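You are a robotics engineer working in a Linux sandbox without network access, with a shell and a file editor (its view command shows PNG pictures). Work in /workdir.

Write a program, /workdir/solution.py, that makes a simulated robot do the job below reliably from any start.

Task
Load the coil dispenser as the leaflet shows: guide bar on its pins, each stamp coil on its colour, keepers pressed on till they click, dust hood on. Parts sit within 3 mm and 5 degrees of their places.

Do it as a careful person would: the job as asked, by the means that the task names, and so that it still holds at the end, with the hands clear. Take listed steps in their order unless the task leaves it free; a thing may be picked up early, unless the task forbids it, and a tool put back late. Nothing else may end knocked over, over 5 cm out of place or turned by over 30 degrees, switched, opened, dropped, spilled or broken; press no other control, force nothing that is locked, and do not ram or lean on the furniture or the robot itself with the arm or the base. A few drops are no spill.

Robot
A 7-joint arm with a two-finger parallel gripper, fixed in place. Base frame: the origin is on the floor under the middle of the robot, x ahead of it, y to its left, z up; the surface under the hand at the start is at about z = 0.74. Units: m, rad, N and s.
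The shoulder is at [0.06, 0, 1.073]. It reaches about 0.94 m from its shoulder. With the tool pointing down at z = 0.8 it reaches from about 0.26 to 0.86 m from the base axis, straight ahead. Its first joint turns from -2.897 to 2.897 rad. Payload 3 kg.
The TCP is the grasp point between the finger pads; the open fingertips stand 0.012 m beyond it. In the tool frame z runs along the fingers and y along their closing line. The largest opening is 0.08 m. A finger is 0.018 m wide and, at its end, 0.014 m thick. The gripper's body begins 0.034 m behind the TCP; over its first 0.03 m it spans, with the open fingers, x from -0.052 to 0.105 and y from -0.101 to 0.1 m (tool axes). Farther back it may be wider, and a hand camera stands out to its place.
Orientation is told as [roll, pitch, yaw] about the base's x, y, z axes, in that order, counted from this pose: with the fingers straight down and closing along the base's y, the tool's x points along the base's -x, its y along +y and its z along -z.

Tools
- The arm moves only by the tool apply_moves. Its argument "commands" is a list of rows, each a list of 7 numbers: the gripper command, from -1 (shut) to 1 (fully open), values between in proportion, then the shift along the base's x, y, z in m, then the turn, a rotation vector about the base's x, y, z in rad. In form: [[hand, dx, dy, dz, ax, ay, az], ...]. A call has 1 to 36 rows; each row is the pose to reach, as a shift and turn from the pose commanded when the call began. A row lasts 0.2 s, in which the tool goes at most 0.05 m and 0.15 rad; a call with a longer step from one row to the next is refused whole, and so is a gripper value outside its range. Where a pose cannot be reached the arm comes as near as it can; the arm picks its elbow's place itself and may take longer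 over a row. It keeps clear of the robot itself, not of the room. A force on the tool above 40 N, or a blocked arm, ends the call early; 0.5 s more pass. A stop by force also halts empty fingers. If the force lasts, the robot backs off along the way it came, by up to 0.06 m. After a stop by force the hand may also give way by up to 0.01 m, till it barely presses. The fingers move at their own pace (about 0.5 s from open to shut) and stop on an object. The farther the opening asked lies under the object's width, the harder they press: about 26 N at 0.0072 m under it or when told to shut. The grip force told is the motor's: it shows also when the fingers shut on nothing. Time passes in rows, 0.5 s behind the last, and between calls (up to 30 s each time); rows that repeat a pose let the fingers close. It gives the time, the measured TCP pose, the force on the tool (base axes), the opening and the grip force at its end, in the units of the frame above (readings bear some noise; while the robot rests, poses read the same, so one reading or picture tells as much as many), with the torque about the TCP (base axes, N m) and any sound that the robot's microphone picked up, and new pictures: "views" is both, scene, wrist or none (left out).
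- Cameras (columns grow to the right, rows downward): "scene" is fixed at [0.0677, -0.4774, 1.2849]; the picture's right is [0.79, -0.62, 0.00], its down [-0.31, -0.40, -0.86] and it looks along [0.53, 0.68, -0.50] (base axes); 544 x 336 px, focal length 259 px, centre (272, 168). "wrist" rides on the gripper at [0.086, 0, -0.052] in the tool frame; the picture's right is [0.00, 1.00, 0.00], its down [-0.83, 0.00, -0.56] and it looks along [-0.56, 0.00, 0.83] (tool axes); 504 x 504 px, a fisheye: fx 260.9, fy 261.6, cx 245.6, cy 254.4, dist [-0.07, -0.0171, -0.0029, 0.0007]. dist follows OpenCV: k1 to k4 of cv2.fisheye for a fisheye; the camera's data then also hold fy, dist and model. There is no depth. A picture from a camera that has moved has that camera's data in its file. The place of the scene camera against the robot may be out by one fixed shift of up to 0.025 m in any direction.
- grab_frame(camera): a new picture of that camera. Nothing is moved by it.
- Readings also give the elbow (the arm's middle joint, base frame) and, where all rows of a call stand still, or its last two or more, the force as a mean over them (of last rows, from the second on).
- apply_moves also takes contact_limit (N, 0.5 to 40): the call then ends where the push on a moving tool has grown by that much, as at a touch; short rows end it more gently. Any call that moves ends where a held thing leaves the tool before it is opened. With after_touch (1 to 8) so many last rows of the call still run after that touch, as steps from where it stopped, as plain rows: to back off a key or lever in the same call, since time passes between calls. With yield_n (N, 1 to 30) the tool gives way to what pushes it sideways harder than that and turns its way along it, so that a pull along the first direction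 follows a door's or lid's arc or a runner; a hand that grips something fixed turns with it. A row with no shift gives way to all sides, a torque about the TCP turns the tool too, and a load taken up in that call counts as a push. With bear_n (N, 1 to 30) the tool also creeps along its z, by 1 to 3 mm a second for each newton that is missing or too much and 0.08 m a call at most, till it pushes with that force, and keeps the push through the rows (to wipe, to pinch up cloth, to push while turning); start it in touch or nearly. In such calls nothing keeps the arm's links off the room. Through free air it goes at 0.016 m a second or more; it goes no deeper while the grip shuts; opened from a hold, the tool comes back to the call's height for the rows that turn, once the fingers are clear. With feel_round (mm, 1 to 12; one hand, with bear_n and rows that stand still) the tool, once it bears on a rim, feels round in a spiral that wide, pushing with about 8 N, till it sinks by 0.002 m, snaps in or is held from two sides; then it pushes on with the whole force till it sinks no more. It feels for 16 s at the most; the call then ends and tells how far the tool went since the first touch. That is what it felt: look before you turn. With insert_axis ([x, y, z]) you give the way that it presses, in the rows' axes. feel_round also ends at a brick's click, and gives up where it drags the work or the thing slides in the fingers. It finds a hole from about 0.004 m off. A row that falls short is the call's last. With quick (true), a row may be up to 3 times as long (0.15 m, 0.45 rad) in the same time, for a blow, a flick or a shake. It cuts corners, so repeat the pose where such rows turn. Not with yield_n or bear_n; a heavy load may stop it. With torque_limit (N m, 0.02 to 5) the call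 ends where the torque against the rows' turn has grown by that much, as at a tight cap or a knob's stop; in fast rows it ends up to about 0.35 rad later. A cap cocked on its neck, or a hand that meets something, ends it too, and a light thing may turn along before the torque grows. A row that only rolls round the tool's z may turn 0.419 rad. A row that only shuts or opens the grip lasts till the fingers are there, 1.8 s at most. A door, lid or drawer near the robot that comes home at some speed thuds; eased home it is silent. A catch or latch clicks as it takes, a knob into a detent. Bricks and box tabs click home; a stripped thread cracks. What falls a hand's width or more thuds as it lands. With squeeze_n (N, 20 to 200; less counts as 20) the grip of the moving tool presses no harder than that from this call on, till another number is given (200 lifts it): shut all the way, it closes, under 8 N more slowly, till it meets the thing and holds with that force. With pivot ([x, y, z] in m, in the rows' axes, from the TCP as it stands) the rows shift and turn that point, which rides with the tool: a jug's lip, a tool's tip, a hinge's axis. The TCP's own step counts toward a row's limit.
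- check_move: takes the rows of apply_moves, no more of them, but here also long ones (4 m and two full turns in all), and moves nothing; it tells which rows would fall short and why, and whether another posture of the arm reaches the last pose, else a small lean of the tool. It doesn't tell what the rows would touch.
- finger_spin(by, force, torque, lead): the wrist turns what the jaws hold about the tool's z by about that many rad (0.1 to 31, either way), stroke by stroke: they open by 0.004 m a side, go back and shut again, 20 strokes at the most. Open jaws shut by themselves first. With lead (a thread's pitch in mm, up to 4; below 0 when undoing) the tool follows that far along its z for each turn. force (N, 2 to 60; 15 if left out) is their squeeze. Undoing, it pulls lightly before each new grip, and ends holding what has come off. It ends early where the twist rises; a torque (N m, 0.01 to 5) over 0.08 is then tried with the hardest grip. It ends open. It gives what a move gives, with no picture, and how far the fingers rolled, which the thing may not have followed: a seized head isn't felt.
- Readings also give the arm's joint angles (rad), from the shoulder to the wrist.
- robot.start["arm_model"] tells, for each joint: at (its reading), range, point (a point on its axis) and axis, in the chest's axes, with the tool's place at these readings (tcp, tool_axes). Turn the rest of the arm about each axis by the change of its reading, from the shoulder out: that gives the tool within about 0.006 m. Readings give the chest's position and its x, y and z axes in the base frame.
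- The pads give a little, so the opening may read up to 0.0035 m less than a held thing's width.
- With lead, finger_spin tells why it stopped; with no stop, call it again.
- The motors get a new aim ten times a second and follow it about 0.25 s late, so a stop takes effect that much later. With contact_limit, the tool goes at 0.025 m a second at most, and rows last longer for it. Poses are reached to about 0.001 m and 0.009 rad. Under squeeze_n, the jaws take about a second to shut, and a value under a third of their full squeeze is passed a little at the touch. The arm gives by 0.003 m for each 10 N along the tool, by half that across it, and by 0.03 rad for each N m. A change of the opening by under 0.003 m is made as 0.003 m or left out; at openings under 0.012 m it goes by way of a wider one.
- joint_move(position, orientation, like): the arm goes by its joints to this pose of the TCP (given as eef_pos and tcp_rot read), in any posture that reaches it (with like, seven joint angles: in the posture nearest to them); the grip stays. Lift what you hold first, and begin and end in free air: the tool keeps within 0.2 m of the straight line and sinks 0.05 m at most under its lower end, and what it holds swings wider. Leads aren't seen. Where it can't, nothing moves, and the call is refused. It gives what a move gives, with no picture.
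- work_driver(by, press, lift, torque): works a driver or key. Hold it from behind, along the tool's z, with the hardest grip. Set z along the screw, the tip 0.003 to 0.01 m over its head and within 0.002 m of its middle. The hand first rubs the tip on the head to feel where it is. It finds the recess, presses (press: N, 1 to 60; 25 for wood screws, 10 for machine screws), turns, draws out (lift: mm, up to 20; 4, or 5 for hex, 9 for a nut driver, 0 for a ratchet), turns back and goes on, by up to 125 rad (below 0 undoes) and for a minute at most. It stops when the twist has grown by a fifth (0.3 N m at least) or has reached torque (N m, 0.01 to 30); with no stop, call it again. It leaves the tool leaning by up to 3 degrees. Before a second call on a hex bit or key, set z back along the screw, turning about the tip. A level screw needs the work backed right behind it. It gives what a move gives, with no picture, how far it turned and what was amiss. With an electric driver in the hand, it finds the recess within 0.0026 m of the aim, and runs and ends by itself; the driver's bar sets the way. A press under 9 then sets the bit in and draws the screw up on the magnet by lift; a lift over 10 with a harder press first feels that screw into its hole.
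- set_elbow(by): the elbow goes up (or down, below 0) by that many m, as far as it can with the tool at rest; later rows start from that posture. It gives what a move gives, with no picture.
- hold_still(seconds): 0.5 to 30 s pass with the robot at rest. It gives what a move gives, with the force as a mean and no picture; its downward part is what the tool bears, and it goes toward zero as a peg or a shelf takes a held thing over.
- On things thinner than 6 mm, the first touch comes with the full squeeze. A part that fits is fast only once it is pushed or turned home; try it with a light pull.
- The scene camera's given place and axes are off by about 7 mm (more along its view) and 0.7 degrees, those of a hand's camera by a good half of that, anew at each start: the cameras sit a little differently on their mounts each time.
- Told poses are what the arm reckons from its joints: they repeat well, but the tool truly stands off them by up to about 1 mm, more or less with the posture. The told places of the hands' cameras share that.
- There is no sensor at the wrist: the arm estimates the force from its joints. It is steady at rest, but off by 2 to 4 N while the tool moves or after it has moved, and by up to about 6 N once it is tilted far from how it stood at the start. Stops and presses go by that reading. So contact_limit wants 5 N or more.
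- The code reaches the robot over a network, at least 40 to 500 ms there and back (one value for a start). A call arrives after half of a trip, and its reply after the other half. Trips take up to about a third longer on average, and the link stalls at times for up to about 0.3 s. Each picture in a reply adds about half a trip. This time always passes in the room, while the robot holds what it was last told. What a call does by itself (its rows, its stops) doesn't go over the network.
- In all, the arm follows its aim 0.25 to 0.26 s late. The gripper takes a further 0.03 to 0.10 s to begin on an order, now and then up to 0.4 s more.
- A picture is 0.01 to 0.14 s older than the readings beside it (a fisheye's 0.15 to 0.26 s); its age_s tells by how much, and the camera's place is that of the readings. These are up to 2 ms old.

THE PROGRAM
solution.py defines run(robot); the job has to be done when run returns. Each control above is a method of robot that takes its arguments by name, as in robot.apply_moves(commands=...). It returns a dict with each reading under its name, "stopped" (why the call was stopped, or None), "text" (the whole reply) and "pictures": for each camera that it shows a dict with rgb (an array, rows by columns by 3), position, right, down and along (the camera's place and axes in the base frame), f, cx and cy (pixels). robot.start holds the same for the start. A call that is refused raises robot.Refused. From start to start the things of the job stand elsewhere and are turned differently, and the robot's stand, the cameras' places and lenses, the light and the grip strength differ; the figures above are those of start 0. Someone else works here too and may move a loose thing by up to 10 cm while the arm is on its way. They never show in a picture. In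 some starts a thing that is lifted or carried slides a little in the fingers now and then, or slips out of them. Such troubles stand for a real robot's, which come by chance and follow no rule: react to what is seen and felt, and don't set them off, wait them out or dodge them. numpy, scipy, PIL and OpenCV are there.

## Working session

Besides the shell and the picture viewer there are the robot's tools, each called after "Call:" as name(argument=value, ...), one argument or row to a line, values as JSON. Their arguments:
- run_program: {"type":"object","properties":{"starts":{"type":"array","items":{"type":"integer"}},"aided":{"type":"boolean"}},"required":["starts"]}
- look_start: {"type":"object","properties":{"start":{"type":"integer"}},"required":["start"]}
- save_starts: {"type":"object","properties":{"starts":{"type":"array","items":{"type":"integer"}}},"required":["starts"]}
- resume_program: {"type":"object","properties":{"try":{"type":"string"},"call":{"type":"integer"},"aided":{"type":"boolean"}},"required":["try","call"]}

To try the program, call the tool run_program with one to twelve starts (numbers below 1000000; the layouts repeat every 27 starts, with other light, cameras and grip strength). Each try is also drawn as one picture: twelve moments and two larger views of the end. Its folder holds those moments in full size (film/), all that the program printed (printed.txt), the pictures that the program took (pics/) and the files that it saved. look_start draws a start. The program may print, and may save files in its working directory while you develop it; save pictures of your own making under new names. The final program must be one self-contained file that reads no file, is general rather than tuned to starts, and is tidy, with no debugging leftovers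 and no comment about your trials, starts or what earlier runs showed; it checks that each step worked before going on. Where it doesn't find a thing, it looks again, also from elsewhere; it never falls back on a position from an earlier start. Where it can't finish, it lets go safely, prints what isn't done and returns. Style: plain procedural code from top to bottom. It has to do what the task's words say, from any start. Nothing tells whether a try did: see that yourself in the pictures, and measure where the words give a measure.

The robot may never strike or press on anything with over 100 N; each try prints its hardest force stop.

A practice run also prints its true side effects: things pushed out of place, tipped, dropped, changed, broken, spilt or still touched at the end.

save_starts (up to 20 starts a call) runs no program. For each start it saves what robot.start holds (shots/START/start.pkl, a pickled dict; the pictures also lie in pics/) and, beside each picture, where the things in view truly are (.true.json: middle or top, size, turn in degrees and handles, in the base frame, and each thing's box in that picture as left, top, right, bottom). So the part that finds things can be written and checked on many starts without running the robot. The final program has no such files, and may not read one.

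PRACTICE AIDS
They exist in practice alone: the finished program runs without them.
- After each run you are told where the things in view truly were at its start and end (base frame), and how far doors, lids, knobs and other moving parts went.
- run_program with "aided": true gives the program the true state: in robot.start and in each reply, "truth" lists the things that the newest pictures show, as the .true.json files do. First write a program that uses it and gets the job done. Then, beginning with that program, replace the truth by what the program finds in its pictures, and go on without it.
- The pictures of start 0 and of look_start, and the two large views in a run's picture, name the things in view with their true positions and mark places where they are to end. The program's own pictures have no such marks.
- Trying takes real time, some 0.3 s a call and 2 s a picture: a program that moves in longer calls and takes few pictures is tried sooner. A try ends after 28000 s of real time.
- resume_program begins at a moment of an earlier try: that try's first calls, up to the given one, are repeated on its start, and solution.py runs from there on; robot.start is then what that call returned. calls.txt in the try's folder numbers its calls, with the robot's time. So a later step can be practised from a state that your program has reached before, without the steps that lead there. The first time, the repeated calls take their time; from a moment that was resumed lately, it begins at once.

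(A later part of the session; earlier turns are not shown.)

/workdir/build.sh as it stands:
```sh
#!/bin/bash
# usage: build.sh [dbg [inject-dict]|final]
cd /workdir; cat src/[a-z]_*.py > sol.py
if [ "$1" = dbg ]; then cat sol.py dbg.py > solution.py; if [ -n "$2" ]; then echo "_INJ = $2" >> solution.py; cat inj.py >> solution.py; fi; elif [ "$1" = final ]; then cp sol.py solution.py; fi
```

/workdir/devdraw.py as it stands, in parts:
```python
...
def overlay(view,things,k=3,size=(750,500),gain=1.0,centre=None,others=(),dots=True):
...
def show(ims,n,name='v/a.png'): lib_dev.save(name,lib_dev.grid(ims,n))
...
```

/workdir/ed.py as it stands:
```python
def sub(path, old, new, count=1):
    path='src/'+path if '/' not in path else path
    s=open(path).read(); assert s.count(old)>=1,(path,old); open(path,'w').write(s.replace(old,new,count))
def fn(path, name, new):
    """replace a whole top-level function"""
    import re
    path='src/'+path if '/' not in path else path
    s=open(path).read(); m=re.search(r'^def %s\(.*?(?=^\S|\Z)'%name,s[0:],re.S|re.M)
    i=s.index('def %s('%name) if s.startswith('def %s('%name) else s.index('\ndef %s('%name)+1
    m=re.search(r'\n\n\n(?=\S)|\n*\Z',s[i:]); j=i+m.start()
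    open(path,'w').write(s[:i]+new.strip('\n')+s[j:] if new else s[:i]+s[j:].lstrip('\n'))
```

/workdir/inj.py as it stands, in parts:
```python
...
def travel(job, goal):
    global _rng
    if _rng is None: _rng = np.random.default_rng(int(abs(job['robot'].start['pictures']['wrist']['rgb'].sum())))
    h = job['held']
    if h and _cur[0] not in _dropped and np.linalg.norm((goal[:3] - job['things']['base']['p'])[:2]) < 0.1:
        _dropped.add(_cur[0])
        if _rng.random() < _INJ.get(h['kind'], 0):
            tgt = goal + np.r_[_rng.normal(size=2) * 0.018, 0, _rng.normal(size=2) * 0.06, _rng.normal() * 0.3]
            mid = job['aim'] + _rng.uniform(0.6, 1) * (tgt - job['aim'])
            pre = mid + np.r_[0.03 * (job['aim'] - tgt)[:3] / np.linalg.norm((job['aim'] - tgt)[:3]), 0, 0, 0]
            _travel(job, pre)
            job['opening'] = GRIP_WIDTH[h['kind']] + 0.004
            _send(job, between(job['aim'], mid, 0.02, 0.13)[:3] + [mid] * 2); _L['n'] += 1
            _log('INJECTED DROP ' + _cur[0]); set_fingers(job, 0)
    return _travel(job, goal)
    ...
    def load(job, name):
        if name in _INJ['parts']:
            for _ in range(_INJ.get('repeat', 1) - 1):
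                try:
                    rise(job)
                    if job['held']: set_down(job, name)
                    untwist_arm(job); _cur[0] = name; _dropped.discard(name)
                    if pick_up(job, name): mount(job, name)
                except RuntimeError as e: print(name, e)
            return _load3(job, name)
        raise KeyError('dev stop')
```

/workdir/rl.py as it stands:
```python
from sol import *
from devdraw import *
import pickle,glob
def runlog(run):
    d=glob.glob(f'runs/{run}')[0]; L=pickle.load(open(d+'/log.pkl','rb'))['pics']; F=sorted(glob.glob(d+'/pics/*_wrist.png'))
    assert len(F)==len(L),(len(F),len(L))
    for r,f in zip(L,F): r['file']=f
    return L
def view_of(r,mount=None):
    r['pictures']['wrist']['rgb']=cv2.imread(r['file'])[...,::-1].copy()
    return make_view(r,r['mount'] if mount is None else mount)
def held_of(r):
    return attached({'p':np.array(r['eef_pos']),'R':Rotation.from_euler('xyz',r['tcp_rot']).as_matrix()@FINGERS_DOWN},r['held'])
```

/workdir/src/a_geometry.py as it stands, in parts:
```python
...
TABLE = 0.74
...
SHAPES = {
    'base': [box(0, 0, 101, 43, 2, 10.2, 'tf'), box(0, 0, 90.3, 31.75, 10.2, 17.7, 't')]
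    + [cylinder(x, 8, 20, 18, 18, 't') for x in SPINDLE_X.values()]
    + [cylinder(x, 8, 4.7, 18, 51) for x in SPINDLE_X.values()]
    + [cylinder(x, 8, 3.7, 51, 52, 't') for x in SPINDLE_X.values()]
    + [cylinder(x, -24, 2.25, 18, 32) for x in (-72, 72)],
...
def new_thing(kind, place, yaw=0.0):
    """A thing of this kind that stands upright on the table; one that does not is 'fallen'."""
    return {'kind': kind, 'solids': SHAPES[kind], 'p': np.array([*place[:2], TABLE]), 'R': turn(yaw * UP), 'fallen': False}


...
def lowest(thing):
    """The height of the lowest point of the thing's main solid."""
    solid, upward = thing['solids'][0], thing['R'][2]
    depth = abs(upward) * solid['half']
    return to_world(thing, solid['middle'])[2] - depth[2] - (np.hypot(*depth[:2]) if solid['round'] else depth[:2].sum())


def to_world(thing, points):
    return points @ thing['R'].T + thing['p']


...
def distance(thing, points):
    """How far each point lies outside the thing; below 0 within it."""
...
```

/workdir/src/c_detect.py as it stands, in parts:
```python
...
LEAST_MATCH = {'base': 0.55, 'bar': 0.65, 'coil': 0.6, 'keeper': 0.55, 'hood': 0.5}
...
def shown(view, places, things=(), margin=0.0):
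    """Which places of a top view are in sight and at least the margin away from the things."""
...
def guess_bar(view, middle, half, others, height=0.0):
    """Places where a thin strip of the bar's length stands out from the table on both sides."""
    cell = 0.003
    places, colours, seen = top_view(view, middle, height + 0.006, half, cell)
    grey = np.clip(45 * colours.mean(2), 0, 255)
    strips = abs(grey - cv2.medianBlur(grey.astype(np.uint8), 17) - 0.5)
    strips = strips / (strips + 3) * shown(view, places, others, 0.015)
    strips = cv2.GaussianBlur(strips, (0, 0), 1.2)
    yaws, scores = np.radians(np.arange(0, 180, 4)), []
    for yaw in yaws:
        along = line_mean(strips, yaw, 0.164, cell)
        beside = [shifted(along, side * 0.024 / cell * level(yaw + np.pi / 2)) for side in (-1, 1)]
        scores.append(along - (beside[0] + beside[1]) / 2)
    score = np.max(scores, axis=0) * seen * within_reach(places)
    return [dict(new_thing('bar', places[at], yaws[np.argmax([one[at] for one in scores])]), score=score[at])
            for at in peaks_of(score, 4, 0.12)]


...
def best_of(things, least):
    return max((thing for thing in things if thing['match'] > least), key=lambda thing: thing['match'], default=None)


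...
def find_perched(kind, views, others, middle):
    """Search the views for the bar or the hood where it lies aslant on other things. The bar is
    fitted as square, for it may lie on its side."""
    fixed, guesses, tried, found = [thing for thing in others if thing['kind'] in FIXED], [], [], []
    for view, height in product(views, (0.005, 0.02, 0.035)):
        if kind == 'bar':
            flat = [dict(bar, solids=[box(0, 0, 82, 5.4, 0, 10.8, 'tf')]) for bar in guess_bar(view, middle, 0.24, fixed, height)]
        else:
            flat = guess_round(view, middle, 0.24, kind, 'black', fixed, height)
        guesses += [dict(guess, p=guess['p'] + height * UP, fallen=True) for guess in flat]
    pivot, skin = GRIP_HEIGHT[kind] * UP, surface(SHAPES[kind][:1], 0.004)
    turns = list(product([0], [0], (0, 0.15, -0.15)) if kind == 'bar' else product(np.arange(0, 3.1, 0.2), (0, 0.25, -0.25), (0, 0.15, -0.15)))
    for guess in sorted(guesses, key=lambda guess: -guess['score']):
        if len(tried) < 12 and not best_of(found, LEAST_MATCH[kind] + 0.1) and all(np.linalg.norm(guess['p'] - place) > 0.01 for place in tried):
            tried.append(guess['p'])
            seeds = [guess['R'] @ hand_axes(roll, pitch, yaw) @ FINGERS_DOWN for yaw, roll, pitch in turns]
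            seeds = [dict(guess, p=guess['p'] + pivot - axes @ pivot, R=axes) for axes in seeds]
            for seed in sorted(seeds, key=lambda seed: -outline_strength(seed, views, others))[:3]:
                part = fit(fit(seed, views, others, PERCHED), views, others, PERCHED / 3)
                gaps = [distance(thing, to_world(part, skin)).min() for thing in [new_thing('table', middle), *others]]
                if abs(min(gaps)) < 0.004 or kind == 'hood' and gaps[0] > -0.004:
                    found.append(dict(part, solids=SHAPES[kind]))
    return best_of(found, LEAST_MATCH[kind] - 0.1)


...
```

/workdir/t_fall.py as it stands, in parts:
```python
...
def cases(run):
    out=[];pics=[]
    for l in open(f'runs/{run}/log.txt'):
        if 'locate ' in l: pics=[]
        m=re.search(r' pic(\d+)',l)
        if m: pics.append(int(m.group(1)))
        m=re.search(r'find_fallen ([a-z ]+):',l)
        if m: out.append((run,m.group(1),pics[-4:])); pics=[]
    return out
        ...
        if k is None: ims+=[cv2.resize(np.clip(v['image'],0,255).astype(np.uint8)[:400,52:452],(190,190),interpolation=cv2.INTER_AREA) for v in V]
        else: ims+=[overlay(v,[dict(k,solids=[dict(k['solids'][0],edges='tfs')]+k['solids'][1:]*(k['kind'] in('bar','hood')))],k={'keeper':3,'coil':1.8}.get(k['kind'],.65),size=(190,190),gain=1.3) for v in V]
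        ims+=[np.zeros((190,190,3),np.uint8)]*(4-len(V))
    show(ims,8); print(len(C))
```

```bash
cd /workdir && cat > t_e.py <<'EOF'
from ed import *
C='c_detect.py'
sub(C,"    strips = strips / (strips + 3) * shown(view, places, others, 0.015)\n",
"""    eye = view['camera']['p']
    beyond = eye + (places - eye) * (eye[2] - TABLE - 0.006) / (eye[2] - places[0, 0, 2])
    strips = strips / (strips + 3) * shown(view, beyond, others, 0.015 + 0.015 * (height > 0))
""")
sub(C,"""                gaps = [distance(thing, to_world(part, skin)).min() for thing in [new_thing('table', middle), *others]]
                if abs(min(gaps)) < 0.004 or kind == 'hood' and gaps[0] > -0.004:
                    found.append(dict(part, solids=SHAPES[kind]))
    return best_of(found, LEAST_MATCH[kind] - 0.1)""","""                gap = min(distance(thing, to_world(part, skin)).min() for thing in [new_thing('table', middle), *others])
                if lowest(part) > TABLE - 0.004 and gap < 0.004 and all(distance(thing, part['p'])[0] > 0.015 for thing in fixed):
                    found.append(dict(part, solids=SHAPES[kind]))
    return best_of(found, LEAST_MATCH[kind])""")
EOF
python t_e.py; ./build.sh; sed -i 's/^        else: ims+=/        elif len(sys.argv)<4: ims+=/; s/^    show(ims,8); print(len(C))/    print(len(C)); len(sys.argv)<4 and show(ims,8)/' t_fall.py; OMP_NUM_THREADS=1 python t_fall.py '021_start5' '[0,1,2,3,7]' q > o0.txt & OMP_NUM_THREADS=1 python t_fall.py '021_start21,022_start5' '[0,1,2,3,4,5,-1,-2,-3,-4]' q; wait; cat o0.txt
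```

```text
0 021_start21 bar [15, 16, 17, 18] 7.4s ([434.8, 450.7, 748.7], [0.05, 0.11, 0.99], 0.78, True, np.float64(-1.2))
1 021_start21 bar [25, 26, 27, 28] 8.4s ([413.3, 449.5, 756.2], [0.23, 0.14, 0.96], 0.86, True, np.float64(-0.1))
2 021_start21 bar [29, 30, 31, 32] 6.8s ([413.3, 449.2, 756.6], [0.21, 0.08, 0.97], 0.9, True, np.float64(1.1))
3 021_start21 bar [33, 34, 35, 36] 6.7s ([514.7, 510.7, 740.9], [-0.06, 0.01, 1.0], 0.83, True, np.float64(0.2))
4 021_start21 bar [37, 38, 39, 40] 6.7s ([514.8, 510.8, 740.7], [-0.06, 0.01, 1.0], 0.82, True, np.float64(0.1))
5 021_start21 bar [41, 42, 43, 44] 8.8s ([514.7, 510.9, 740.8], [-0.05, 0.01, 1.0], 0.83, True, np.float64(0.3))
-1 022_start5 bar [65, 66, 67, 68] 8.0s ([651.7, 20.4, 758.8], [-0.06, 0.0, 1.0], 0.81, True, np.float64(18.2))
-2 022_start5 bar [61, 62, 63, 64] 7.0s ([651.7, 20.3, 758.7], [-0.05, 0.0, 1.0], 0.78, True, np.float64(18.3))
-3 022_start5 bar [57, 58, 59, 60] 7.0s ([651.7, 20.3, 758.6], [-0.05, 0.0, 1.0], 0.81, True, np.float64(18.0))
-4 022_start5 bar [53, 54, 55, 56] 7.0s ([651.7, 20.3, 758.7], [-0.06, 0.0, 1.0], 0.81, True, np.float64(18.3))
28
0 021_start5 bar [13, 14, 15, 16] 7.4s ([648.4, 24.4, 759.1], [0.12, -0.02, 0.99], 0.81, True, np.float64(17.9))
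1 021_start5 bar [17, 18, 19, 20] 7.7s ([648.3, 24.5, 759.1], [0.11, -0.01, 0.99], 0.81, True, np.float64(17.9))
2 021_start5 bar [21, 22, 23, 24] 6.9s ([648.3, 24.5, 759.3], [0.12, -0.02, 0.99], 0.82, True, np.float64(17.9))
3 021_start5 bar [25, 26, 27, 28] 6.3s ([648.3, 24.5, 759.2], [0.12, -0.02, 0.99], 0.82, True, np.float64(17.9))
7 021_start5 bar [41, 42, 43, 44] 6.2s ([648.4, 24.6, 759.2], [0.12, -0.02, 0.99], 0.82, True, np.float64(18.0))
8
```

```bash
cd /workdir && python - <<'EOF'
s=open('inj.py').read().replace("        raise KeyError('dev stop')","        if _INJ.get('all'): return _load3(job, name)\n        raise KeyError('dev stop')"); open('inj.py','w').write(s)
EOF
./build.sh dbg "{'bar':0.8,'coil':0.4,'keeper':0.6,'hood':1,'stands':4,'parts':['hood'],'repeat':4,'all':1}"; python -c "import solution"
```

```text
(no output)
```

Call:
run_program(
  starts=[5,9,21,22],
)

```text
start 5: the program ran to its end; ended at 963 s after 334 calls; force stops 0; side effects: none; picture: runs/024_start5/film.png
truly, at the start (base frame, m): coil dispenser base middle [0.587, -0.003, 0.766], turned 34.0 degrees; guide bar middle [0.751, 0.046, 0.745], turned 85.0 degrees; dust hood middle [0.62, -0.235, 0.774], turned 7.0 degrees; red stamp coil middle [0.712, 0.17, 0.752], turned -103.0 degrees; blue stamp coil middle [0.519, 0.304, 0.752], turned 105.0 degrees; green stamp coil middle [0.514, 0.144, 0.752], turned -57.0 degrees; coil keeper middle [0.632, 0.153, 0.746], turned 79.0 degrees; coil keeper middle [0.748, 0.333, 0.746], turned -113.0 degrees; coil keeper middle [0.841, 0.328, 0.746], turned 77.0 degrees
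truly, at the end (base frame, m): coil dispenser base middle [0.59, 0.0, 0.766], turned 33.0 degrees; guide bar middle [0.603, -0.02, 0.763], turned 33.0 degrees; dust hood middle [0.676, -0.158, 0.774], turned 32.0 degrees; red stamp coil middle [0.537, -0.025, 0.771], turned -174.0 degrees; blue stamp coil middle [0.585, 0.007, 0.771], turned -3.0 degrees; green stamp coil middle [0.634, 0.038, 0.771], turned -59.0 degrees; coil keeper middle [0.585, 0.006, 0.789], turned 78.0 degrees; coil keeper middle [0.634, 0.038, 0.789], turned -180.0 degrees; coil keeper middle [0.537, -0.025, 0.789], turned -171.0 degrees; star type middle [0.605, -0.33, 0.752], turned -86.0 degrees; letter l type middle [0.665, -0.33, 0.752], turned 88.0 degrees; dispenser leaflet middle [0.922, -0.046, 0.873], turned -91.0 degrees; figure nine type middle [0.725, -0.33, 0.752], turned -85.0 degrees; letter r type middle [0.605, -0.395, 0.752], turned 88.0 degrees; figure seven type middle [0.665, -0.395, 0.752], turned 90.0 degrees; figure four type middle [0.785, -0.33, 0.752], turned -95.0 degrees
truly, parts that move: slop pail handle turns from 93 (shut) to -93 (open) degrees: 93 at the start, 93 to 93 on the way, 93 at the end
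bar: it slipped out of the fingers
red coil: it slipped out of the fingers
red coil: the fingers did not close on it properly
blue coil: it slipped out of the fingers
red keeper: it slipped out of the fingers
green keeper: it slipped out of the fingers
hood it slipped out of the fingers
hood it slipped out of the fingers
^^^^^^^^^^^^^^^^^^^^^^^^^^^
KeyError: 'dev stop: not found'

calls 330 pics 90 real 965s cpu 510s

start 9: the program ran to its end; ended at 1067 s after 424 calls; force stops 0; side effects: none; picture: runs/024_start9/film.png
truly, at the start (base frame, m): coil dispenser base middle [0.628, 0.122, 0.766], turned 89.0 degrees; guide bar middle [0.519, 0.16, 0.745], turned -77.0 degrees; dust hood middle [0.727, -0.104, 0.774], turned -66.0 degrees; red stamp coil middle [0.597, 0.347, 0.752], turned 145.0 degrees; blue stamp coil middle [0.746, 0.305, 0.752], turned 58.0 degrees; green stamp coil middle [0.758, 0.056, 0.752], turned -65.0 degrees; coil keeper middle [0.807, 0.465, 0.746], turned -72.0 degrees; coil keeper middle [0.692, 0.391, 0.746], turned -91.0 degrees
truly, at the end (base frame, m): coil dispenser base middle [0.68, 0.136, 0.766], turned 91.0 degrees; guide bar middle [0.703, 0.136, 0.763], turned -89.0 degrees; dust hood middle [0.68, 0.135, 0.786], turned -89.0 degrees; red stamp coil middle [0.673, 0.078, 0.771], turned 88.0 degrees; blue stamp coil middle [0.672, 0.135, 0.771], turned 59.0 degrees; green stamp coil middle [0.671, 0.194, 0.771], turned 11.0 degrees; coil keeper middle [0.672, 0.078, 0.789], turned 7.0 degrees; coil keeper middle [0.672, 0.136, 0.789], turned -91.0 degrees; coil keeper middle [0.671, 0.194, 0.789], turned 20.0 degrees; star type middle [0.605, -0.23, 0.752], turned -86.0 degrees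; letter l type middle [0.665, -0.23, 0.752], turned 88.0 degrees
bar: it slipped out of the fingers
red coil: it slipped out of the fingers
red keeper: it slipped out of the fingers
green keeper: it slipped out of the fingers
hood it slipped out of the fingers
hood it slipped out of the fingers
The dispenser is loaded.
calls 416 pics 102 real 884s cpu 385s

start 21: the program ran to its end; ended at 932 s after 306 calls; force stops 0; side effects: none; picture: runs/024_start21/film.png
truly, at the start (base frame, m): coil dispenser base middle [0.445, 0.43, 0.766], turned -79.0 degrees; guide bar middle [0.562, 0.567, 0.745], turned 4.0 degrees; dust hood middle [0.673, 0.311, 0.774], turned 108.0 degrees; red stamp coil middle [0.431, 0.671, 0.752], turned 50.0 degrees; blue stamp coil middle [0.234, 0.577, 0.752], turned 78.0 degrees; green stamp coil middle [0.335, 0.747, 0.752], turned 178.0 degrees; coil keeper middle [0.663, 0.498, 0.746], turned -7.0 degrees; coil keeper middle [0.344, 0.528, 0.746], turned 77.0 degrees; coil keeper middle [0.379, 0.58, 0.746], turned 144.0 degrees; star type middle [0.732, 0.194, 0.752], turned -41.0 degrees
truly, at the end (base frame, m): coil dispenser base middle [0.449, 0.433, 0.766], turned -80.0 degrees; guide bar middle [0.425, 0.428, 0.763], turned -80.0 degrees; dust hood middle [0.673, 0.311, 0.774], turned 108.0 degrees; red stamp coil middle [0.447, 0.492, 0.771], turned 33.0 degrees; blue stamp coil middle [0.457, 0.434, 0.771], turned 67.0 degrees; green stamp coil middle [0.467, 0.377, 0.771], turned 111.0 degrees; coil keeper middle [0.457, 0.434, 0.789], turned 47.0 degrees; coil keeper middle [0.447, 0.491, 0.789], turned 55.0 degrees; coil keeper middle [0.437, 0.461, 0.764], turned -157.0 degrees
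bar: it slipped out of the fingers
green coil: it slipped out of the fingers
green keeper: it slipped out of the fingers
green keeper: the fingers did not close on it properly
green keeper: the hand has no room to take it
green keeper: the hand has no room to take it
green keeper: the hand has no room to take it
green keeper: the hand has no room to take it
green keeper: the hand has no room to take it
green keeper: the hand has no room to take it
green keeper: the hand has no room to take it
green keeper: the hand has no room to take it
green keeper: the hand has no room to take it
green keeper: the hand has no room to take it
green keeper: the hand has no room to take it
green keeper: the hand has no room to take it
Stopped: the green keeper could not be mounted.
Not mounted: green keeper, hood
calls 303 pics 95 real 733s cpu 313s

start 22: the program ran to its end; ended at 297 s after 143 calls; force stops 0; side effects: none; picture: runs/024_start22/film.png
truly, at the start (base frame, m): coil dispenser base middle [0.647, 0.088, 0.766], turned -92.0 degrees; guide bar middle [0.76, 0.009, 0.745], turned -63.0 degrees; dust hood middle [0.698, -0.171, 0.774], turned -150.0 degrees; red stamp coil middle [0.712, 0.379, 0.752], turned 5.0 degrees; blue stamp coil middle [0.756, 0.305, 0.752], turned -179.0 degrees; green stamp coil middle [0.743, 0.177, 0.752], turned 166.0 degrees; coil keeper middle [0.71, 0.241, 0.746], turned -79.0 degrees; coil keeper middle [0.546, 0.081, 0.746], turned -135.0 degrees; coil keeper middle [0.553, 0.205, 0.746], turned 136.0 degrees
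truly, at the end (base frame, m): coil dispenser base middle [0.647, 0.088, 0.766], turned -92.0 degrees; guide bar middle [0.623, 0.089, 0.763], turned -92.0 degrees; dust hood middle [0.698, -0.171, 0.774], turned -150.0 degrees; red stamp coil middle [0.658, 0.145, 0.771], turned -40.0 degrees; blue stamp coil middle [0.656, 0.088, 0.771], turned 174.0 degrees; green stamp coil middle [0.82, 0.023, 0.762], turned 0.0 degrees; coil keeper middle [0.71, 0.241, 0.746], turned -79.0 degrees; coil keeper middle [0.546, 0.081, 0.746], turned -135.0 degrees; coil keeper middle [0.553, 0.205, 0.746], turned 136.0 degrees; dispenser leaflet middle [0.934, 0.07, 0.873], turned -90.0 degrees
bar: it slipped out of the fingers
green coil: it slipped out of the fingers
^^^^^^^^^^^^^^^^^^^^^^^^^^^
KeyError: 'dev stop: not found'

calls 141 pics 44 real 219s cpu 66s
```

```bash
cd /workdir && for r in 5 9 21 22; do echo == $r; grep -h "find_fallen\|INJ\|find hood\|!! Runt.*close" runs/024_start$r/log.txt | sed 's/  */ /g; s/n[0-9]* s[0-9.]*//; s/INJECTED DROP/DROP/; s/find_fallen/ff/' | cut -c1-105 | awk '/DROP/{n=0} n++<7' ; done; cat > t_tmp.py <<'EOF'
from t_fall import *
ims=[]
for run,sel,k in (('024_start5',[-5,-4],0.9),('024_start21',[-13,-1],2.4),('024_start22',[-4],0)):
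    C=cases(run)
    for i in sel:
        c=C[i]; L=runlog(run); V=[view_of(L[j]) for j in c[2]]; b=L[c[2][-1]]['things']['base']
        print(c)
        ims+=[overlay(v,[b],k=k or 0.8,size=(330,330),dots=False) for v in V[1::2]]
        if not k: ims+=[overlay(v,[b],k=k or 0.8,size=(330,330),dots=False) for v in V[0::2]]
show(ims,6)
EOF
OMP_NUM_THREADS=1 python t_tmp.py
```

```text
== 5
 find hood: hood (620.9 -234.5 740.1) yaw 7.0 m0.72  (9.5s)
 DROP bar
 ff bar: bar (640.2 23.4 759.0) yaw 86.2 m0.79  axis [13. -0.5 99.2] fallen True (7.0s)
 DROP red coil
 ff red coil: coil (600.9 36.4 757.8) yaw 0.5 m0.87  axis [ 1. -0.6 100. ] fallen True (8.6s)
 !! RuntimeError('the fingers did not close on it properly')
 ff red coil: coil (608.4 39.0 757.5) yaw -0.0 m0.86  axis [ -1.4 -1.2 100. ] fallen True (9.6s)
 ff red coil: coil (677.0 -71.6 740.0) yaw 0.0 m0.80  axis [ 0. 0. 100.] fallen False (8.7s)
 ff blue coil: coil (520.2 305.9 740.0) yaw 0.0 m0.77  axis [ 0. 0. 100.] fallen False (6.6s)
 DROP red keeper
 ff red keeper: keeper (600.9 77.2 740.0) yaw -1.1 m0.82  axis [ 0. 0. 100.] fallen False (6.2s)
 DROP green keeper
 ff green keeper: keeper (666.4 162.9 740.0) yaw -1.0 m0.81  axis [ 0. 0. 100.] fallen False (7.9s)
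 DROP hood
 find hood: hood (590.8 -130.3 739.6) yaw 35.2 m0.75  (6.3s)
 DROP hood
 find hood: None (18.4s)
 ff hood: None (77.2s)
 find hood: None (5.5s)
 ff hood: None (71.4s)
 find hood: None (10.3s)
 ff hood: None (74.3s)
== 9
 find hood: hood (726.2 -103.6 739.7) yaw 113.9 m0.63  (16.3s)
 DROP bar
 DROP red coil
 ff red coil: coil (599.2 234.1 764.6) yaw -0.7 m0.83  axis [ 0.6 -2. -100. ] fallen True (8.3s)
 ff red coil: coil (554.9 209.1 761.0) yaw 41.8 m0.83  axis [-65.6 75.5 1. ] fallen True (8.5s)
 ff red coil: coil (516.7 216.6 740.0) yaw -0.0 m0.83  axis [ 0. 0. 100.] fallen False (9.1s)
 DROP red keeper
 ff red keeper: keeper (601.2 160.6 751.9) yaw -0.1 m0.84  axis [ 1.3 0.9 -100. ] fallen True (7.8s)
 ff red keeper: keeper (519.0 214.6 750.7) yaw -69.8 m0.77  axis [-91.9 -39.4 2. ] fallen True (6.5s)
 ff red keeper: keeper (512.0 211.5 740.0) yaw 1.0 m0.89  axis [ 0. 0. 100.] fallen False (6.3s)
 DROP green keeper
 ff green keeper: keeper (752.9 213.7 751.6) yaw 0.4 m0.85  axis [ 2.2 2. -100. ] fallen True (7.4s)
 ff green keeper: keeper (642.3 357.9 752.1) yaw 0.2 m0.85  axis [ 0.5 -0.4 -100. ] fallen True (8.0s)
 ff green keeper: keeper (547.0 293.9 750.7) yaw 6.3 m0.81  axis [ 10.7 -99.4 -1.1] fallen True (8.3s)
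 ff green keeper: keeper (547.1 284.7 740.0) yaw -2.3 m0.93  axis [ 0. 0. 100.] fallen False (6.7s)
 DROP hood
 find hood: None (9.5s)
 ff hood: hood (682.8 67.8 757.7) yaw 94.8 m0.67  axis [ 6.4 -11.8 99.1] fallen True (81.7s)
 find hood: hood (558.5 49.8 739.3) yaw 99.7 m0.66  (15.2s)
 DROP hood
 find hood: None (17.5s)
 ff hood: hood (613.1 88.3 748.6) yaw 97.7 m0.70  axis [-24.5 -3.3 96.9] fallen True (68.3s)
 find hood: hood (553.4 78.6 739.5) yaw 101.9 m0.67  (15.6s)
== 21
 find hood: hood (672.5 311.4 740.1) yaw 108.5 m0.72  (2.3s)
 DROP bar
 ff bar: bar (489.7 474.4 755.9) yaw 24.1 m0.82  axis [ 23.3 -10.6 96.7] fallen True (6.4s)
 ff green coil: coil (330.8 669.6 740.0) yaw -0.1 m0.81  axis [ 0. 0. 100.] fallen False (6.5s)
 DROP green keeper
 ff green keeper: keeper (421.0 448.3 767.4) yaw -0.5 m0.90  axis [ -0.4 2.8 100. ] fallen True (8.8s)
 !! RuntimeError('the fingers did not close on it properly')
 ff green keeper: keeper (436.8 460.3 757.7) yaw -0.0 m0.83  axis [ 5.2 3.7 99.8] fallen True (6.1s)
 ff green keeper: keeper (436.7 461.3 757.3) yaw -0.2 m0.86  axis [ 2.5 0.1 100. ] fallen True (6.4s)
 ff green keeper: keeper (436.9 461.6 757.1) yaw -0.0 m0.85  axis [ 3. -1.6 99.9] fallen True (7.1s)
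 ff green keeper: keeper (436.7 460.3 757.6) yaw -1.9 m0.82  axis [ 1.7 4.1 99.9] fallen True (7.4s)
== 22
 find hood: hood (696.4 -170.4 739.9) yaw 30.5 m0.68  (13.9s)
 DROP bar
 DROP green coil
 ff green coil: None (0.8s)
 ff green coil: None (8.8s)
 ff green coil: None (0.9s)
 ff green coil: None (0.9s)
('024_start5', 'green keeper', [62, 63, 64, 65])
('024_start5', 'hood', [74, 75, 76, 77])
('024_start21', 'green keeper', [43, 44, 45, 46])
('024_start21', 'green keeper', [91, 92, 93, 94])
('024_start22', 'green coil', [28, 29, 30, 31])
```

View /workdir/v/a.png

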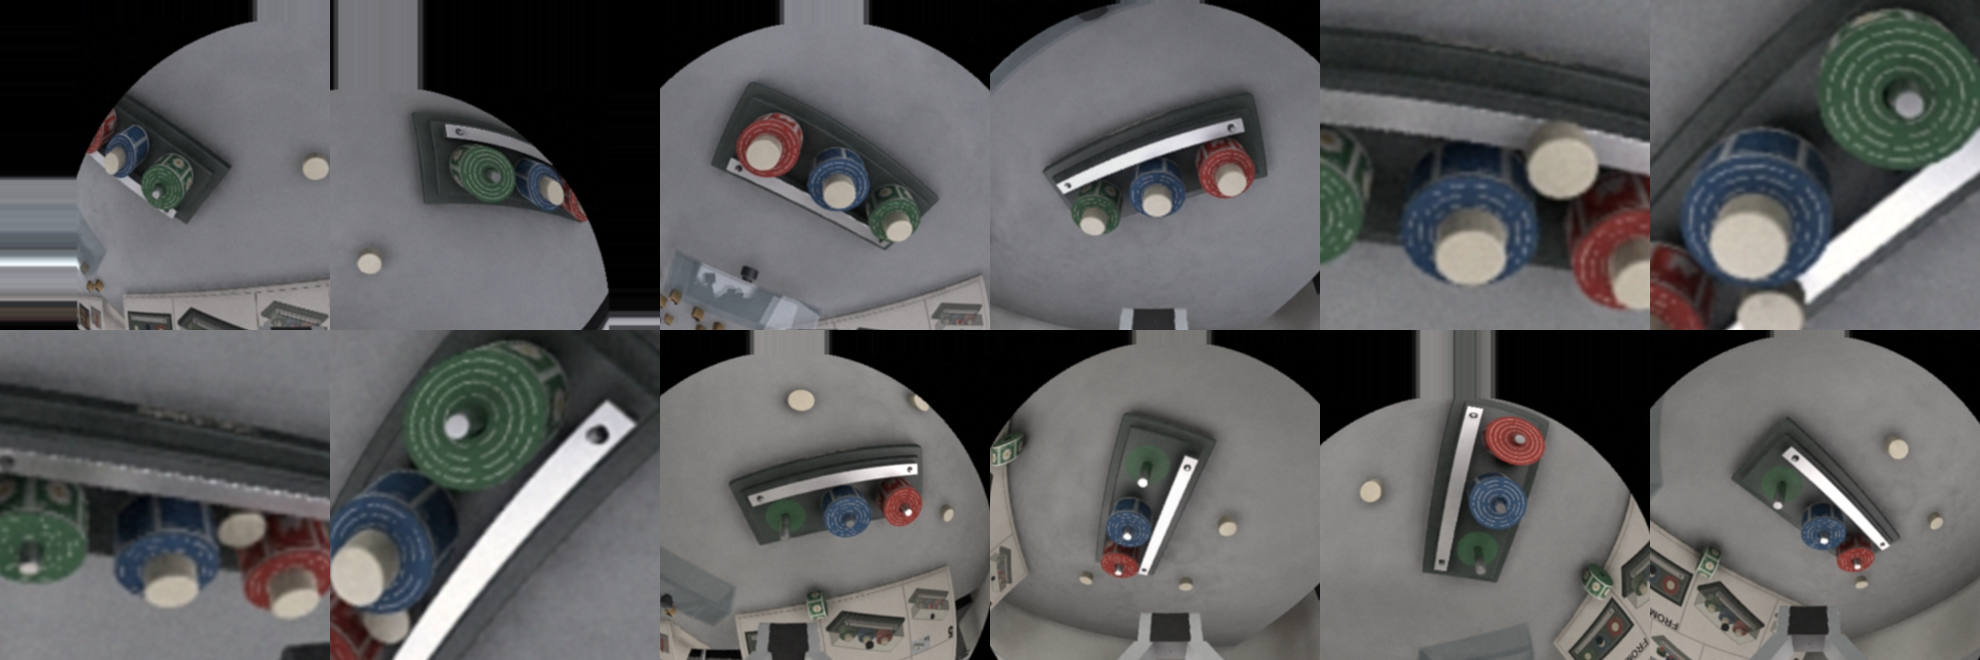

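```bash
cd /workdir && ls && wc -l src/*.py && cat build.sh && cat src/a_geometry.py src/b_camera.py
```

```text
build.sh
data.py
dbg.py
devdraw.py
ed.py
exp_aided1.py
exp_survey.py
exp_tip.py
fitdev.py
fixed0.pkl
fixed1.pkl
fk.py
inj.py
layouts.pkl
lg.sh
lib_dev.py
mounts.pkl
mounts2.pkl
o0.txt
o1.txt
pics
rl.py
runs
shots
sol.py
solution.py
src
src_v1
start0
t1.py
t2.py
t3.py
t4.py
t5.py
t6.py
t7.py
t8.py
t9.py
t_bar.py
t_base.py
t_bench.py
t_bench2.py
t_cal.py
t_cal2.py
t_chk.py
t_col.py
t_dims.py
t_dims2.py
t_drop.py
t_e.py
t_fall.py
t_fore.py
t_fore2.py
t_grasp.py
t_hard.py
t_hard2.py
t_hood.py
t_k7.py
t_leaf.py
t_parts.py
t_plan_view.py
t_prof.py
t_tmp.py
t_top.py
v
  166 src/a_geometry.py
  146 src/b_camera.py
  333 src/c_detect.py
  316 src/d_plan.py
  104 src/e_move.py
  315 src/f_job.py
 1380 total
#!/bin/bash
# usage: build.sh [dbg [inject-dict]|final]
cd /workdir; cat src/[a-z]_*.py > sol.py
if [ "$1" = dbg ]; then cat sol.py dbg.py > solution.py; if [ -n "$2" ]; then echo "_INJ = $2" >> solution.py; cat inj.py >> solution.py; fi; elif [ "$1" = final ]; then cp sol.py solution.py; fi
"""Load the coil dispenser: guide bar, three stamp coils, three keepers, dust hood.

Every thing is a dict of simple solids with a place p and axes R. The same solids serve to
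fit its edges in the wrist camera's pictures and to keep the hand clear of it.
"""
from itertools import product

import cv2
import numpy as np
from scipy.spatial.transform import Rotation

TABLE = 0.74
UP = np.array([0.0, 0.0, 1.0])
SHOULDER = np.array([0.06, 0.0, 1.073])
FINGERS_DOWN = np.diag([-1.0, 1.0, -1.0])


# ---------------------------------------------------------------- shapes

def box(x, y, half_x, half_y, low, high, edges='', skin='opaque'):
    """A solid, given in mm. edges names those that show well: t(op), f(oot), s(ides).
    Its skin is opaque, clear, or the lining of a clear solid."""
    return {'middle': np.array([x, y, (low + high) / 2]) / 1000, 'edges': edges, 'skin': skin,
            'half': np.array([half_x, half_y, (high - low) / 2]) / 1000, 'round': False}


def cylinder(x, y, radius, low, high, edges=''):
    return dict(box(x, y, radius, radius, low, high, edges), round=True)


FIXED = ('leaflet', 'wall')
SPINDLE_X = {'red': -58, 'blue': 0, 'green': 58}
SHAPES = {
    'base': [box(0, 0, 101, 43, 2, 10.2, 'tf'), box(0, 0, 90.3, 31.75, 10.2, 17.7, 't')]
    + [cylinder(x, 8, 20, 18, 18, 't') for x in SPINDLE_X.values()]
    + [cylinder(x, 8, 4.7, 18, 51) for x in SPINDLE_X.values()]
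    + [cylinder(x, 8, 3.7, 51, 52, 't') for x in SPINDLE_X.values()]
    + [cylinder(x, -24, 2.25, 18, 32) for x in (-72, 72)],
    'bar': [box(0, 0, 82, 6, 0, 9.5, 'tf')] + [cylinder(x, 0, 2.9, 9.5, 9.5, 't') for x in (-72, 72)],
    'coil': [cylinder(0, 0, 22.2, 0, 25, 'ts'), cylinder(0, 0, 22, 2.1, 2.1, 't'), cylinder(0, 0, 5.25, 25, 25, 't')],
    'keeper': [cylinder(0, 0, 11, 0, 12, 'tfs')],
    'hood': [box(0, 0, 95, 37, 0, 50, 'tfs', 'clear'), box(0, 0, 92, 34, 0, 47, 'tfs', 'lining'),
             cylinder(0, 0, 10.8, 54, 67.7, 'tfs')],
    'leaflet': [box(0, 0, 0, 210, 0, 304, 'tfs'), box(40, 0, 40, 210, -5, 304)],
    'wall': [box(0, 200, 2000, 200, -100, 1000), box(0, 0, 2000, 55, 295, 335)],
    'table': [box(0, 0, 2000, 2000, -100, 0)],
}


def hand_solids(opening):
    """The gripper, its camera and the wrist, in the tool's frame."""
    solids = [box(0, 0, 20, 101, -100, -39), box(0, 0, 20, 92, -40, -34), box(0, 0, 31, 60, -100, -36),
              box(-40, 0, 12, 25, -100, -45), box(68, 0, 37, 20, -100, -43),
              cylinder(0, 0, 50, -150, -100), cylinder(0, 0, 65, -270, -150)]
    for side in (-1, 1):
        solids += [box(0, side * (500 * opening + 7), 9, 7, -8, 12),
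                   box(0, side * (500 * opening + 13), 10.5, 13, -35, -8)]
    return solids


def turn(vector):
    return cv2.Rodrigues(np.array(vector, float))[0]


def heading(vector):
    return np.arctan2(vector[1], vector[0])


def level(angle):
    """The level unit vector with this heading."""
    return np.array([np.cos(angle), np.sin(angle), 0.0])


def wrap(angle, period=2 * np.pi):
    return (angle + period / 2) % period - period / 2


def new_thing(kind, place, yaw=0.0):
    """A thing of this kind that stands upright on the table; one that does not is 'fallen'."""
    return {'kind': kind, 'solids': SHAPES[kind], 'p': np.array([*place[:2], TABLE]), 'R': turn(yaw * UP), 'fallen': False}


def standing(thing):
    """The thing set upright on the table."""
    return dict(thing, p=np.array([*thing['p'][:2], TABLE]), R=turn(heading(thing['R'][:, 0]) * UP), fallen=False)


def lowest(thing):
    """The height of the lowest point of the thing's main solid."""
    solid, upward = thing['solids'][0], thing['R'][2]
    depth = abs(upward) * solid['half']
    return to_world(thing, solid['middle'])[2] - depth[2] - (np.hypot(*depth[:2]) if solid['round'] else depth[:2].sum())


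def to_world(thing, points):
    return points @ thing['R'].T + thing['p']


def to_local(thing, points):
    return (points - thing['p']) @ thing['R']


def attached(parent, thing):
    """A thing that is given in the parent's frame, in the world's."""
    return dict(thing, p=to_world(parent, thing['p']), R=parent['R'] @ thing['R'])


def relative(parent, thing):
    return dict(thing, p=to_local(parent, thing['p']), R=parent['R'].T @ thing['R'])


def distance(thing, points):
    """How far each point lies outside the thing; below 0 within it."""
    local, nearest = thing['R'].T @ (points - thing['p']).reshape(-1, 3).T, np.inf
    for solid in thing['solids']:
        offset = abs(local - solid['middle'][:, None])
        if solid['round']:
            offset = np.array([np.sqrt(offset[0] ** 2 + offset[1] ** 2), offset[2]])
        beyond = offset - solid['half'][-len(offset):, None]
        nearest = np.minimum(nearest, np.sqrt((np.maximum(beyond, 0) ** 2).sum(0)) + np.minimum(beyond.max(0), 0))
    return nearest


def blocks(solid, eye, points):
    """Which of the points the solid hides from the eye."""
    start, ray, half = points - solid['middle'], eye - points + 1e-9, solid['half'] - 3e-4
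    if half.min() < 0.001:
        return np.zeros(len(points), bool)
    enter = ((-np.sign(ray) * half - start) / ray).max(1)
    leave = ((np.sign(ray) * half - start) / ray).min(1)
    if solid['round']:
        square, along = (ray[:, :2] ** 2).sum(1), (start * ray)[:, :2].sum(1)
        root = np.sqrt(np.maximum(along ** 2 - square * ((start[:, :2] ** 2).sum(1) - half[0] ** 2), 0))
        enter, leave = np.maximum(enter, (-along - root) / square), np.minimum(leave, (root - along) / square)
    return (enter < leave) & (leave > 0) & (enter < 1)


def outline(solid, eye):
    """Points on the solid's marked edges as seen from the eye, with the edges' directions."""
    middle, half = solid['middle'], solid['half']
    if solid['round']:
        angles = np.linspace(0, 2 * np.pi, int(12 + 1200 * half[0]), endpoint=False)
        rim = np.c_[np.cos(angles), np.sin(angles), 0 * angles] * half
        sight = eye - middle
        spread = np.arccos(min(1.0, half[0] / np.hypot(*sight[:2])))
        uprights = [level(heading(sight) + side * spread) * half for side in (-1, 1)]
        rim_along = np.cross(UP, rim) / half[0]
    else:
        uprights = np.array([[1, 1, 0], [-1, 1, 0], [-1, -1, 0], [1, -1, 0]]) * half
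        pieces = [strip(a, b) for a, b in zip(uprights, np.roll(uprights, 1, 0)) if np.any(a != b)]
        rim, rim_along = map(np.vstack, zip(*pieces))
    top = half * UP
    edges = {'t': [(rim + top, rim_along)], 'f': [(rim - top, rim_along)],
             's': [strip(point - top, point + top) for point in uprights if half[2] > 0]}
    points, along = map(np.vstack, zip(*[edge for mark in solid['edges'] for edge in edges[mark]]))
    points = points + middle
    seen = ~blocks(solid, 2 * points - eye if solid['skin'] == 'lining' else eye, points)
    return points[seen], along[seen]


def strip(a, b):
    length = np.linalg.norm(b - a)
    count = int(min(4 + 150 * length, 30))
    return a + np.outer((np.arange(count) + 0.5) / count, b - a), np.tile((b - a) / length, (count, 1))


# ---------------------------------------------------------------- cameras and edge fits

CAMERA_PLACE = np.array([0.0864, 0.0, -0.0519])
CAMERA_AXES = np.array([[0.0, 1.0, 0.0], [-0.82679, 0.0, -0.56252], [-0.56252, 0.0, 0.82679]]).T

# How far a fit may move a thing: along its x, y, z (m), then about them (rad).
ON_TABLE = np.array([0.004, 0.004, 0.0002, 0.0005, 0.0005, 0.04])
TUMBLED = np.array([0.003, 0.003, 0.003, 0.2, 0.2, 0.001])
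PERCHED = np.array([0.006, 0.005, 0.006, 0.1, 0.07, 0.06])
MOUNT_ERROR = np.array([0.004, 0.004, 0.004, 0.007, 0.007, 0.007])


def make_view(reading, mount, name='wrist'):
    """A picture with its camera's pose; mount corrects the wrist camera's seat on the hand."""
    view = dict(reading['pictures'][name])
    view['image'] = cv2.GaussianBlur(view['rgb'].astype(np.float32), (0, 0), 0.6)
    view['image'] *= 120 / max(np.median(view['image'][100:-100, 100:-100]), 20)
    axes = Rotation.from_matrix(np.array([view['right'], view['down'], view['along']]).T).as_matrix()
    view['camera'] = {'p': np.array(view['position']), 'R': axes}
    if name == 'wrist':
        body = [solid for solid in hand_solids(reading['width']) if solid['middle'][0] < 0.05]
        body = [dict(solid, half=solid['half'] + 0.002) for solid in body if not solid['round']]
        view['hand'] = {'solids': body, 'p': np.array(reading['eef_pos']), 'R': axes @ CAMERA_AXES.T}
        view['camera'] = wrist_camera(view['hand'], mount)
    return view


def wrist_camera(hand, mount):
    return {'p': to_world(hand, CAMERA_PLACE + mount[:3]), 'R': hand['R'] @ turn(mount[3:]) @ CAMERA_AXES}


def project(view, points, camera=None):
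    local = to_local(camera or view['camera'], points)
    if 'dist' in view:
        radius = np.hypot(local[..., 0], local[..., 1]) + 1e-12
        angle = np.minimum(np.arctan2(radius, local[..., 2]), 1.4)
        scale = angle * np.polyval([*view['dist'][::-1], 1], angle ** 2) / radius
    else:
        scale = 1 / np.maximum(local[..., 2], 1e-3)
    return local[..., :2] * scale[..., None] * [view['f'], view.get('fy', view['f'])] + [view['cx'], view['cy']]


def in_sight(view, points, things=()):
    """Which points the picture shows, with the hand and these things in the way."""
    middle = np.array(view['rgb'].shape[1::-1]) / 2
    offset = (project(view, points) - middle) / (middle - 10)
    if 'hand' not in view:
        return abs(offset).max(1) < 1
    seen = np.linalg.norm(offset, axis=1) < 1
    for thing in [view['hand'], *things]:
        eye, local = to_local(thing, view['camera']['p']), to_local(thing, points)
        for solid in thing['solids']:
            if solid['skin'] == 'opaque':
                seen &= ~blocks(solid, eye, local)
    return seen


def sample(image, pixels):
    pixels = pixels.astype(np.float32)
    return cv2.remap(image, pixels[..., 0], pixels[..., 1], cv2.INTER_CUBIC, borderMode=cv2.BORDER_REPLICATE)


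def moved(thing, step):
    """The thing after a small shift and turn in its own axes."""
    return dict(thing, p=to_world(thing, step[:3]), R=thing['R'] @ turn(step[3:6]))


def edge_profiles(view, thing, others, reach, mount):
    """For each edge point in sight: the edge strength across it, pixel by half pixel, and how
    far it would move that way for a step of the thing (and of the camera's mount)."""
    eye = to_local(thing, view['camera']['p'])
    points, along = map(np.vstack, zip(*[outline(solid, eye) for solid in thing['solids'] if solid['edges']]))
    seen = in_sight(view, to_world(thing, points), [thing, *others])
    points, along = points[seen], along[seen]
    offsets = np.arange(-reach - 1, reach + 1.1, 0.5)
    if not len(points):
        return np.zeros((0, len(offsets) - 2)), np.zeros((0, 6 if mount is None else 12))
    pixels = project(view, to_world(thing, points))
    along = project(view, to_world(thing, points + 1e-4 * along)) - pixels
    along /= np.linalg.norm(along, axis=1, keepdims=True)
    across = along[:, ::-1] * [1, -1]
    lines = pixels[:, None] + offsets[:, None] * across[:, None]
    colours = sum(sample(view['image'], lines + side * along[:, None]) for side in (-1, 0, 1)) / 3
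    shifted = [project(view, to_world(moved(thing, step), points)) for step in 1e-5 * np.eye(6)]
    if mount is not None:
        shifted += [project(view, to_world(thing, points), wrist_camera(view['hand'], mount + step))
                    for step in 1e-5 * np.eye(6)]
    slopes = ((np.array(shifted) - pixels) * across).sum(2).T / 1e-5
    return np.linalg.norm(colours[:, 2:] - colours[:, :-2], axis=2), slopes


def best_step(strength, slopes, spread):
    """Search widely for the step that lays the most edge points on edges."""
    random = np.random.default_rng(0)
    middle, rows = strength.shape[1] // 2, np.arange(len(strength))
    worth = np.maximum(strength - np.median(strength, axis=1, keepdims=True), 0)
    worth = (worth / (worth + 8)).astype(np.float32)
    best = np.zeros(len(spread))
    for shrink in (1, 0.5, 0.25, 0.12, 0.06):
        steps = best + shrink * spread * np.vstack([0 * best, random.normal(size=(400, len(spread)))])
        blur = np.clip(0.35 * shrink * np.median(np.linalg.norm(slopes * spread, axis=1)), 0.5, 6)
        smooth = cv2.GaussianBlur(worth, (0, 0), 2 * blur, sigmaY=0.01)
        columns = np.clip(np.rint(middle + 2 * steps @ slopes.T), 0, 2 * middle).astype(int)
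        best = steps[np.argmax(smooth[rows, columns].mean(1) - 0.002 * ((steps / spread) ** 2).sum(1))]
    return best


def nearest_edges(strength, reach):
    """The offset and strength of the likeliest edge on each profile."""
    offsets = (np.arange(strength.shape[1]) - strength.shape[1] // 2)[1:-1] / 2
    before, at, after = strength[:, :-2], strength[:, 1:-1], strength[:, 2:]
    peaks = at * ((at > before) & (at >= after))
    pick = np.arange(len(at)), np.argmax(peaks * np.exp(-0.5 * (offsets / reach) ** 2), axis=1)
    between = 0.25 * (before - after) / np.minimum(before - 2 * at + after, -1e-6)
    return offsets[pick[1]] + np.clip(between[pick], -0.5, 0.5), peaks[pick]


def fit(thing, views, others=(), spread=ON_TABLE, mount=None):
    """Move the thing till its edges lie on those in the views; its 'match' is the share that
    then does. With mount, the wrist camera's seat is fitted too and changed in place."""
    spread = spread if mount is None else np.r_[spread, MOUNT_ERROR]
    total = np.zeros(len(spread))
    for reach in (30, 3, 2.5, 2, 2):
        profiles = [edge_profiles(view, thing, others, reach, mount) for view in views]
        strength, slopes = map(np.vstack, zip(*profiles))
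        if len(strength) < 15:
            return dict(thing, match=0.0, points=len(strength))
        if reach == 30:
            step = best_step(strength, slopes, spread)
        else:
            offsets, peaks = nearest_edges(strength, reach)
            step = 0 * total
            for _ in range(4):
                weights = np.clip(peaks / 10, 0, 1) ** 2 / (1 + ((offsets - slopes @ step) / (0.3 * reach)) ** 2)
                step = np.linalg.solve(slopes.T * weights @ slopes + np.diag(spread ** -2),
                                       slopes.T * weights @ offsets - total / spread ** 2)
        total += step
        thing = moved(thing, step)
        if mount is not None:
            mount += step[6:]
            for view in views:
                view['camera'] = wrist_camera(view['hand'], mount)
    agree = np.exp(-0.5 * (offsets - slopes @ step) ** 2) * np.clip((peaks - 2) / 5, 0, 1)
    return dict(thing, match=agree.mean(), points=len(agree))
```

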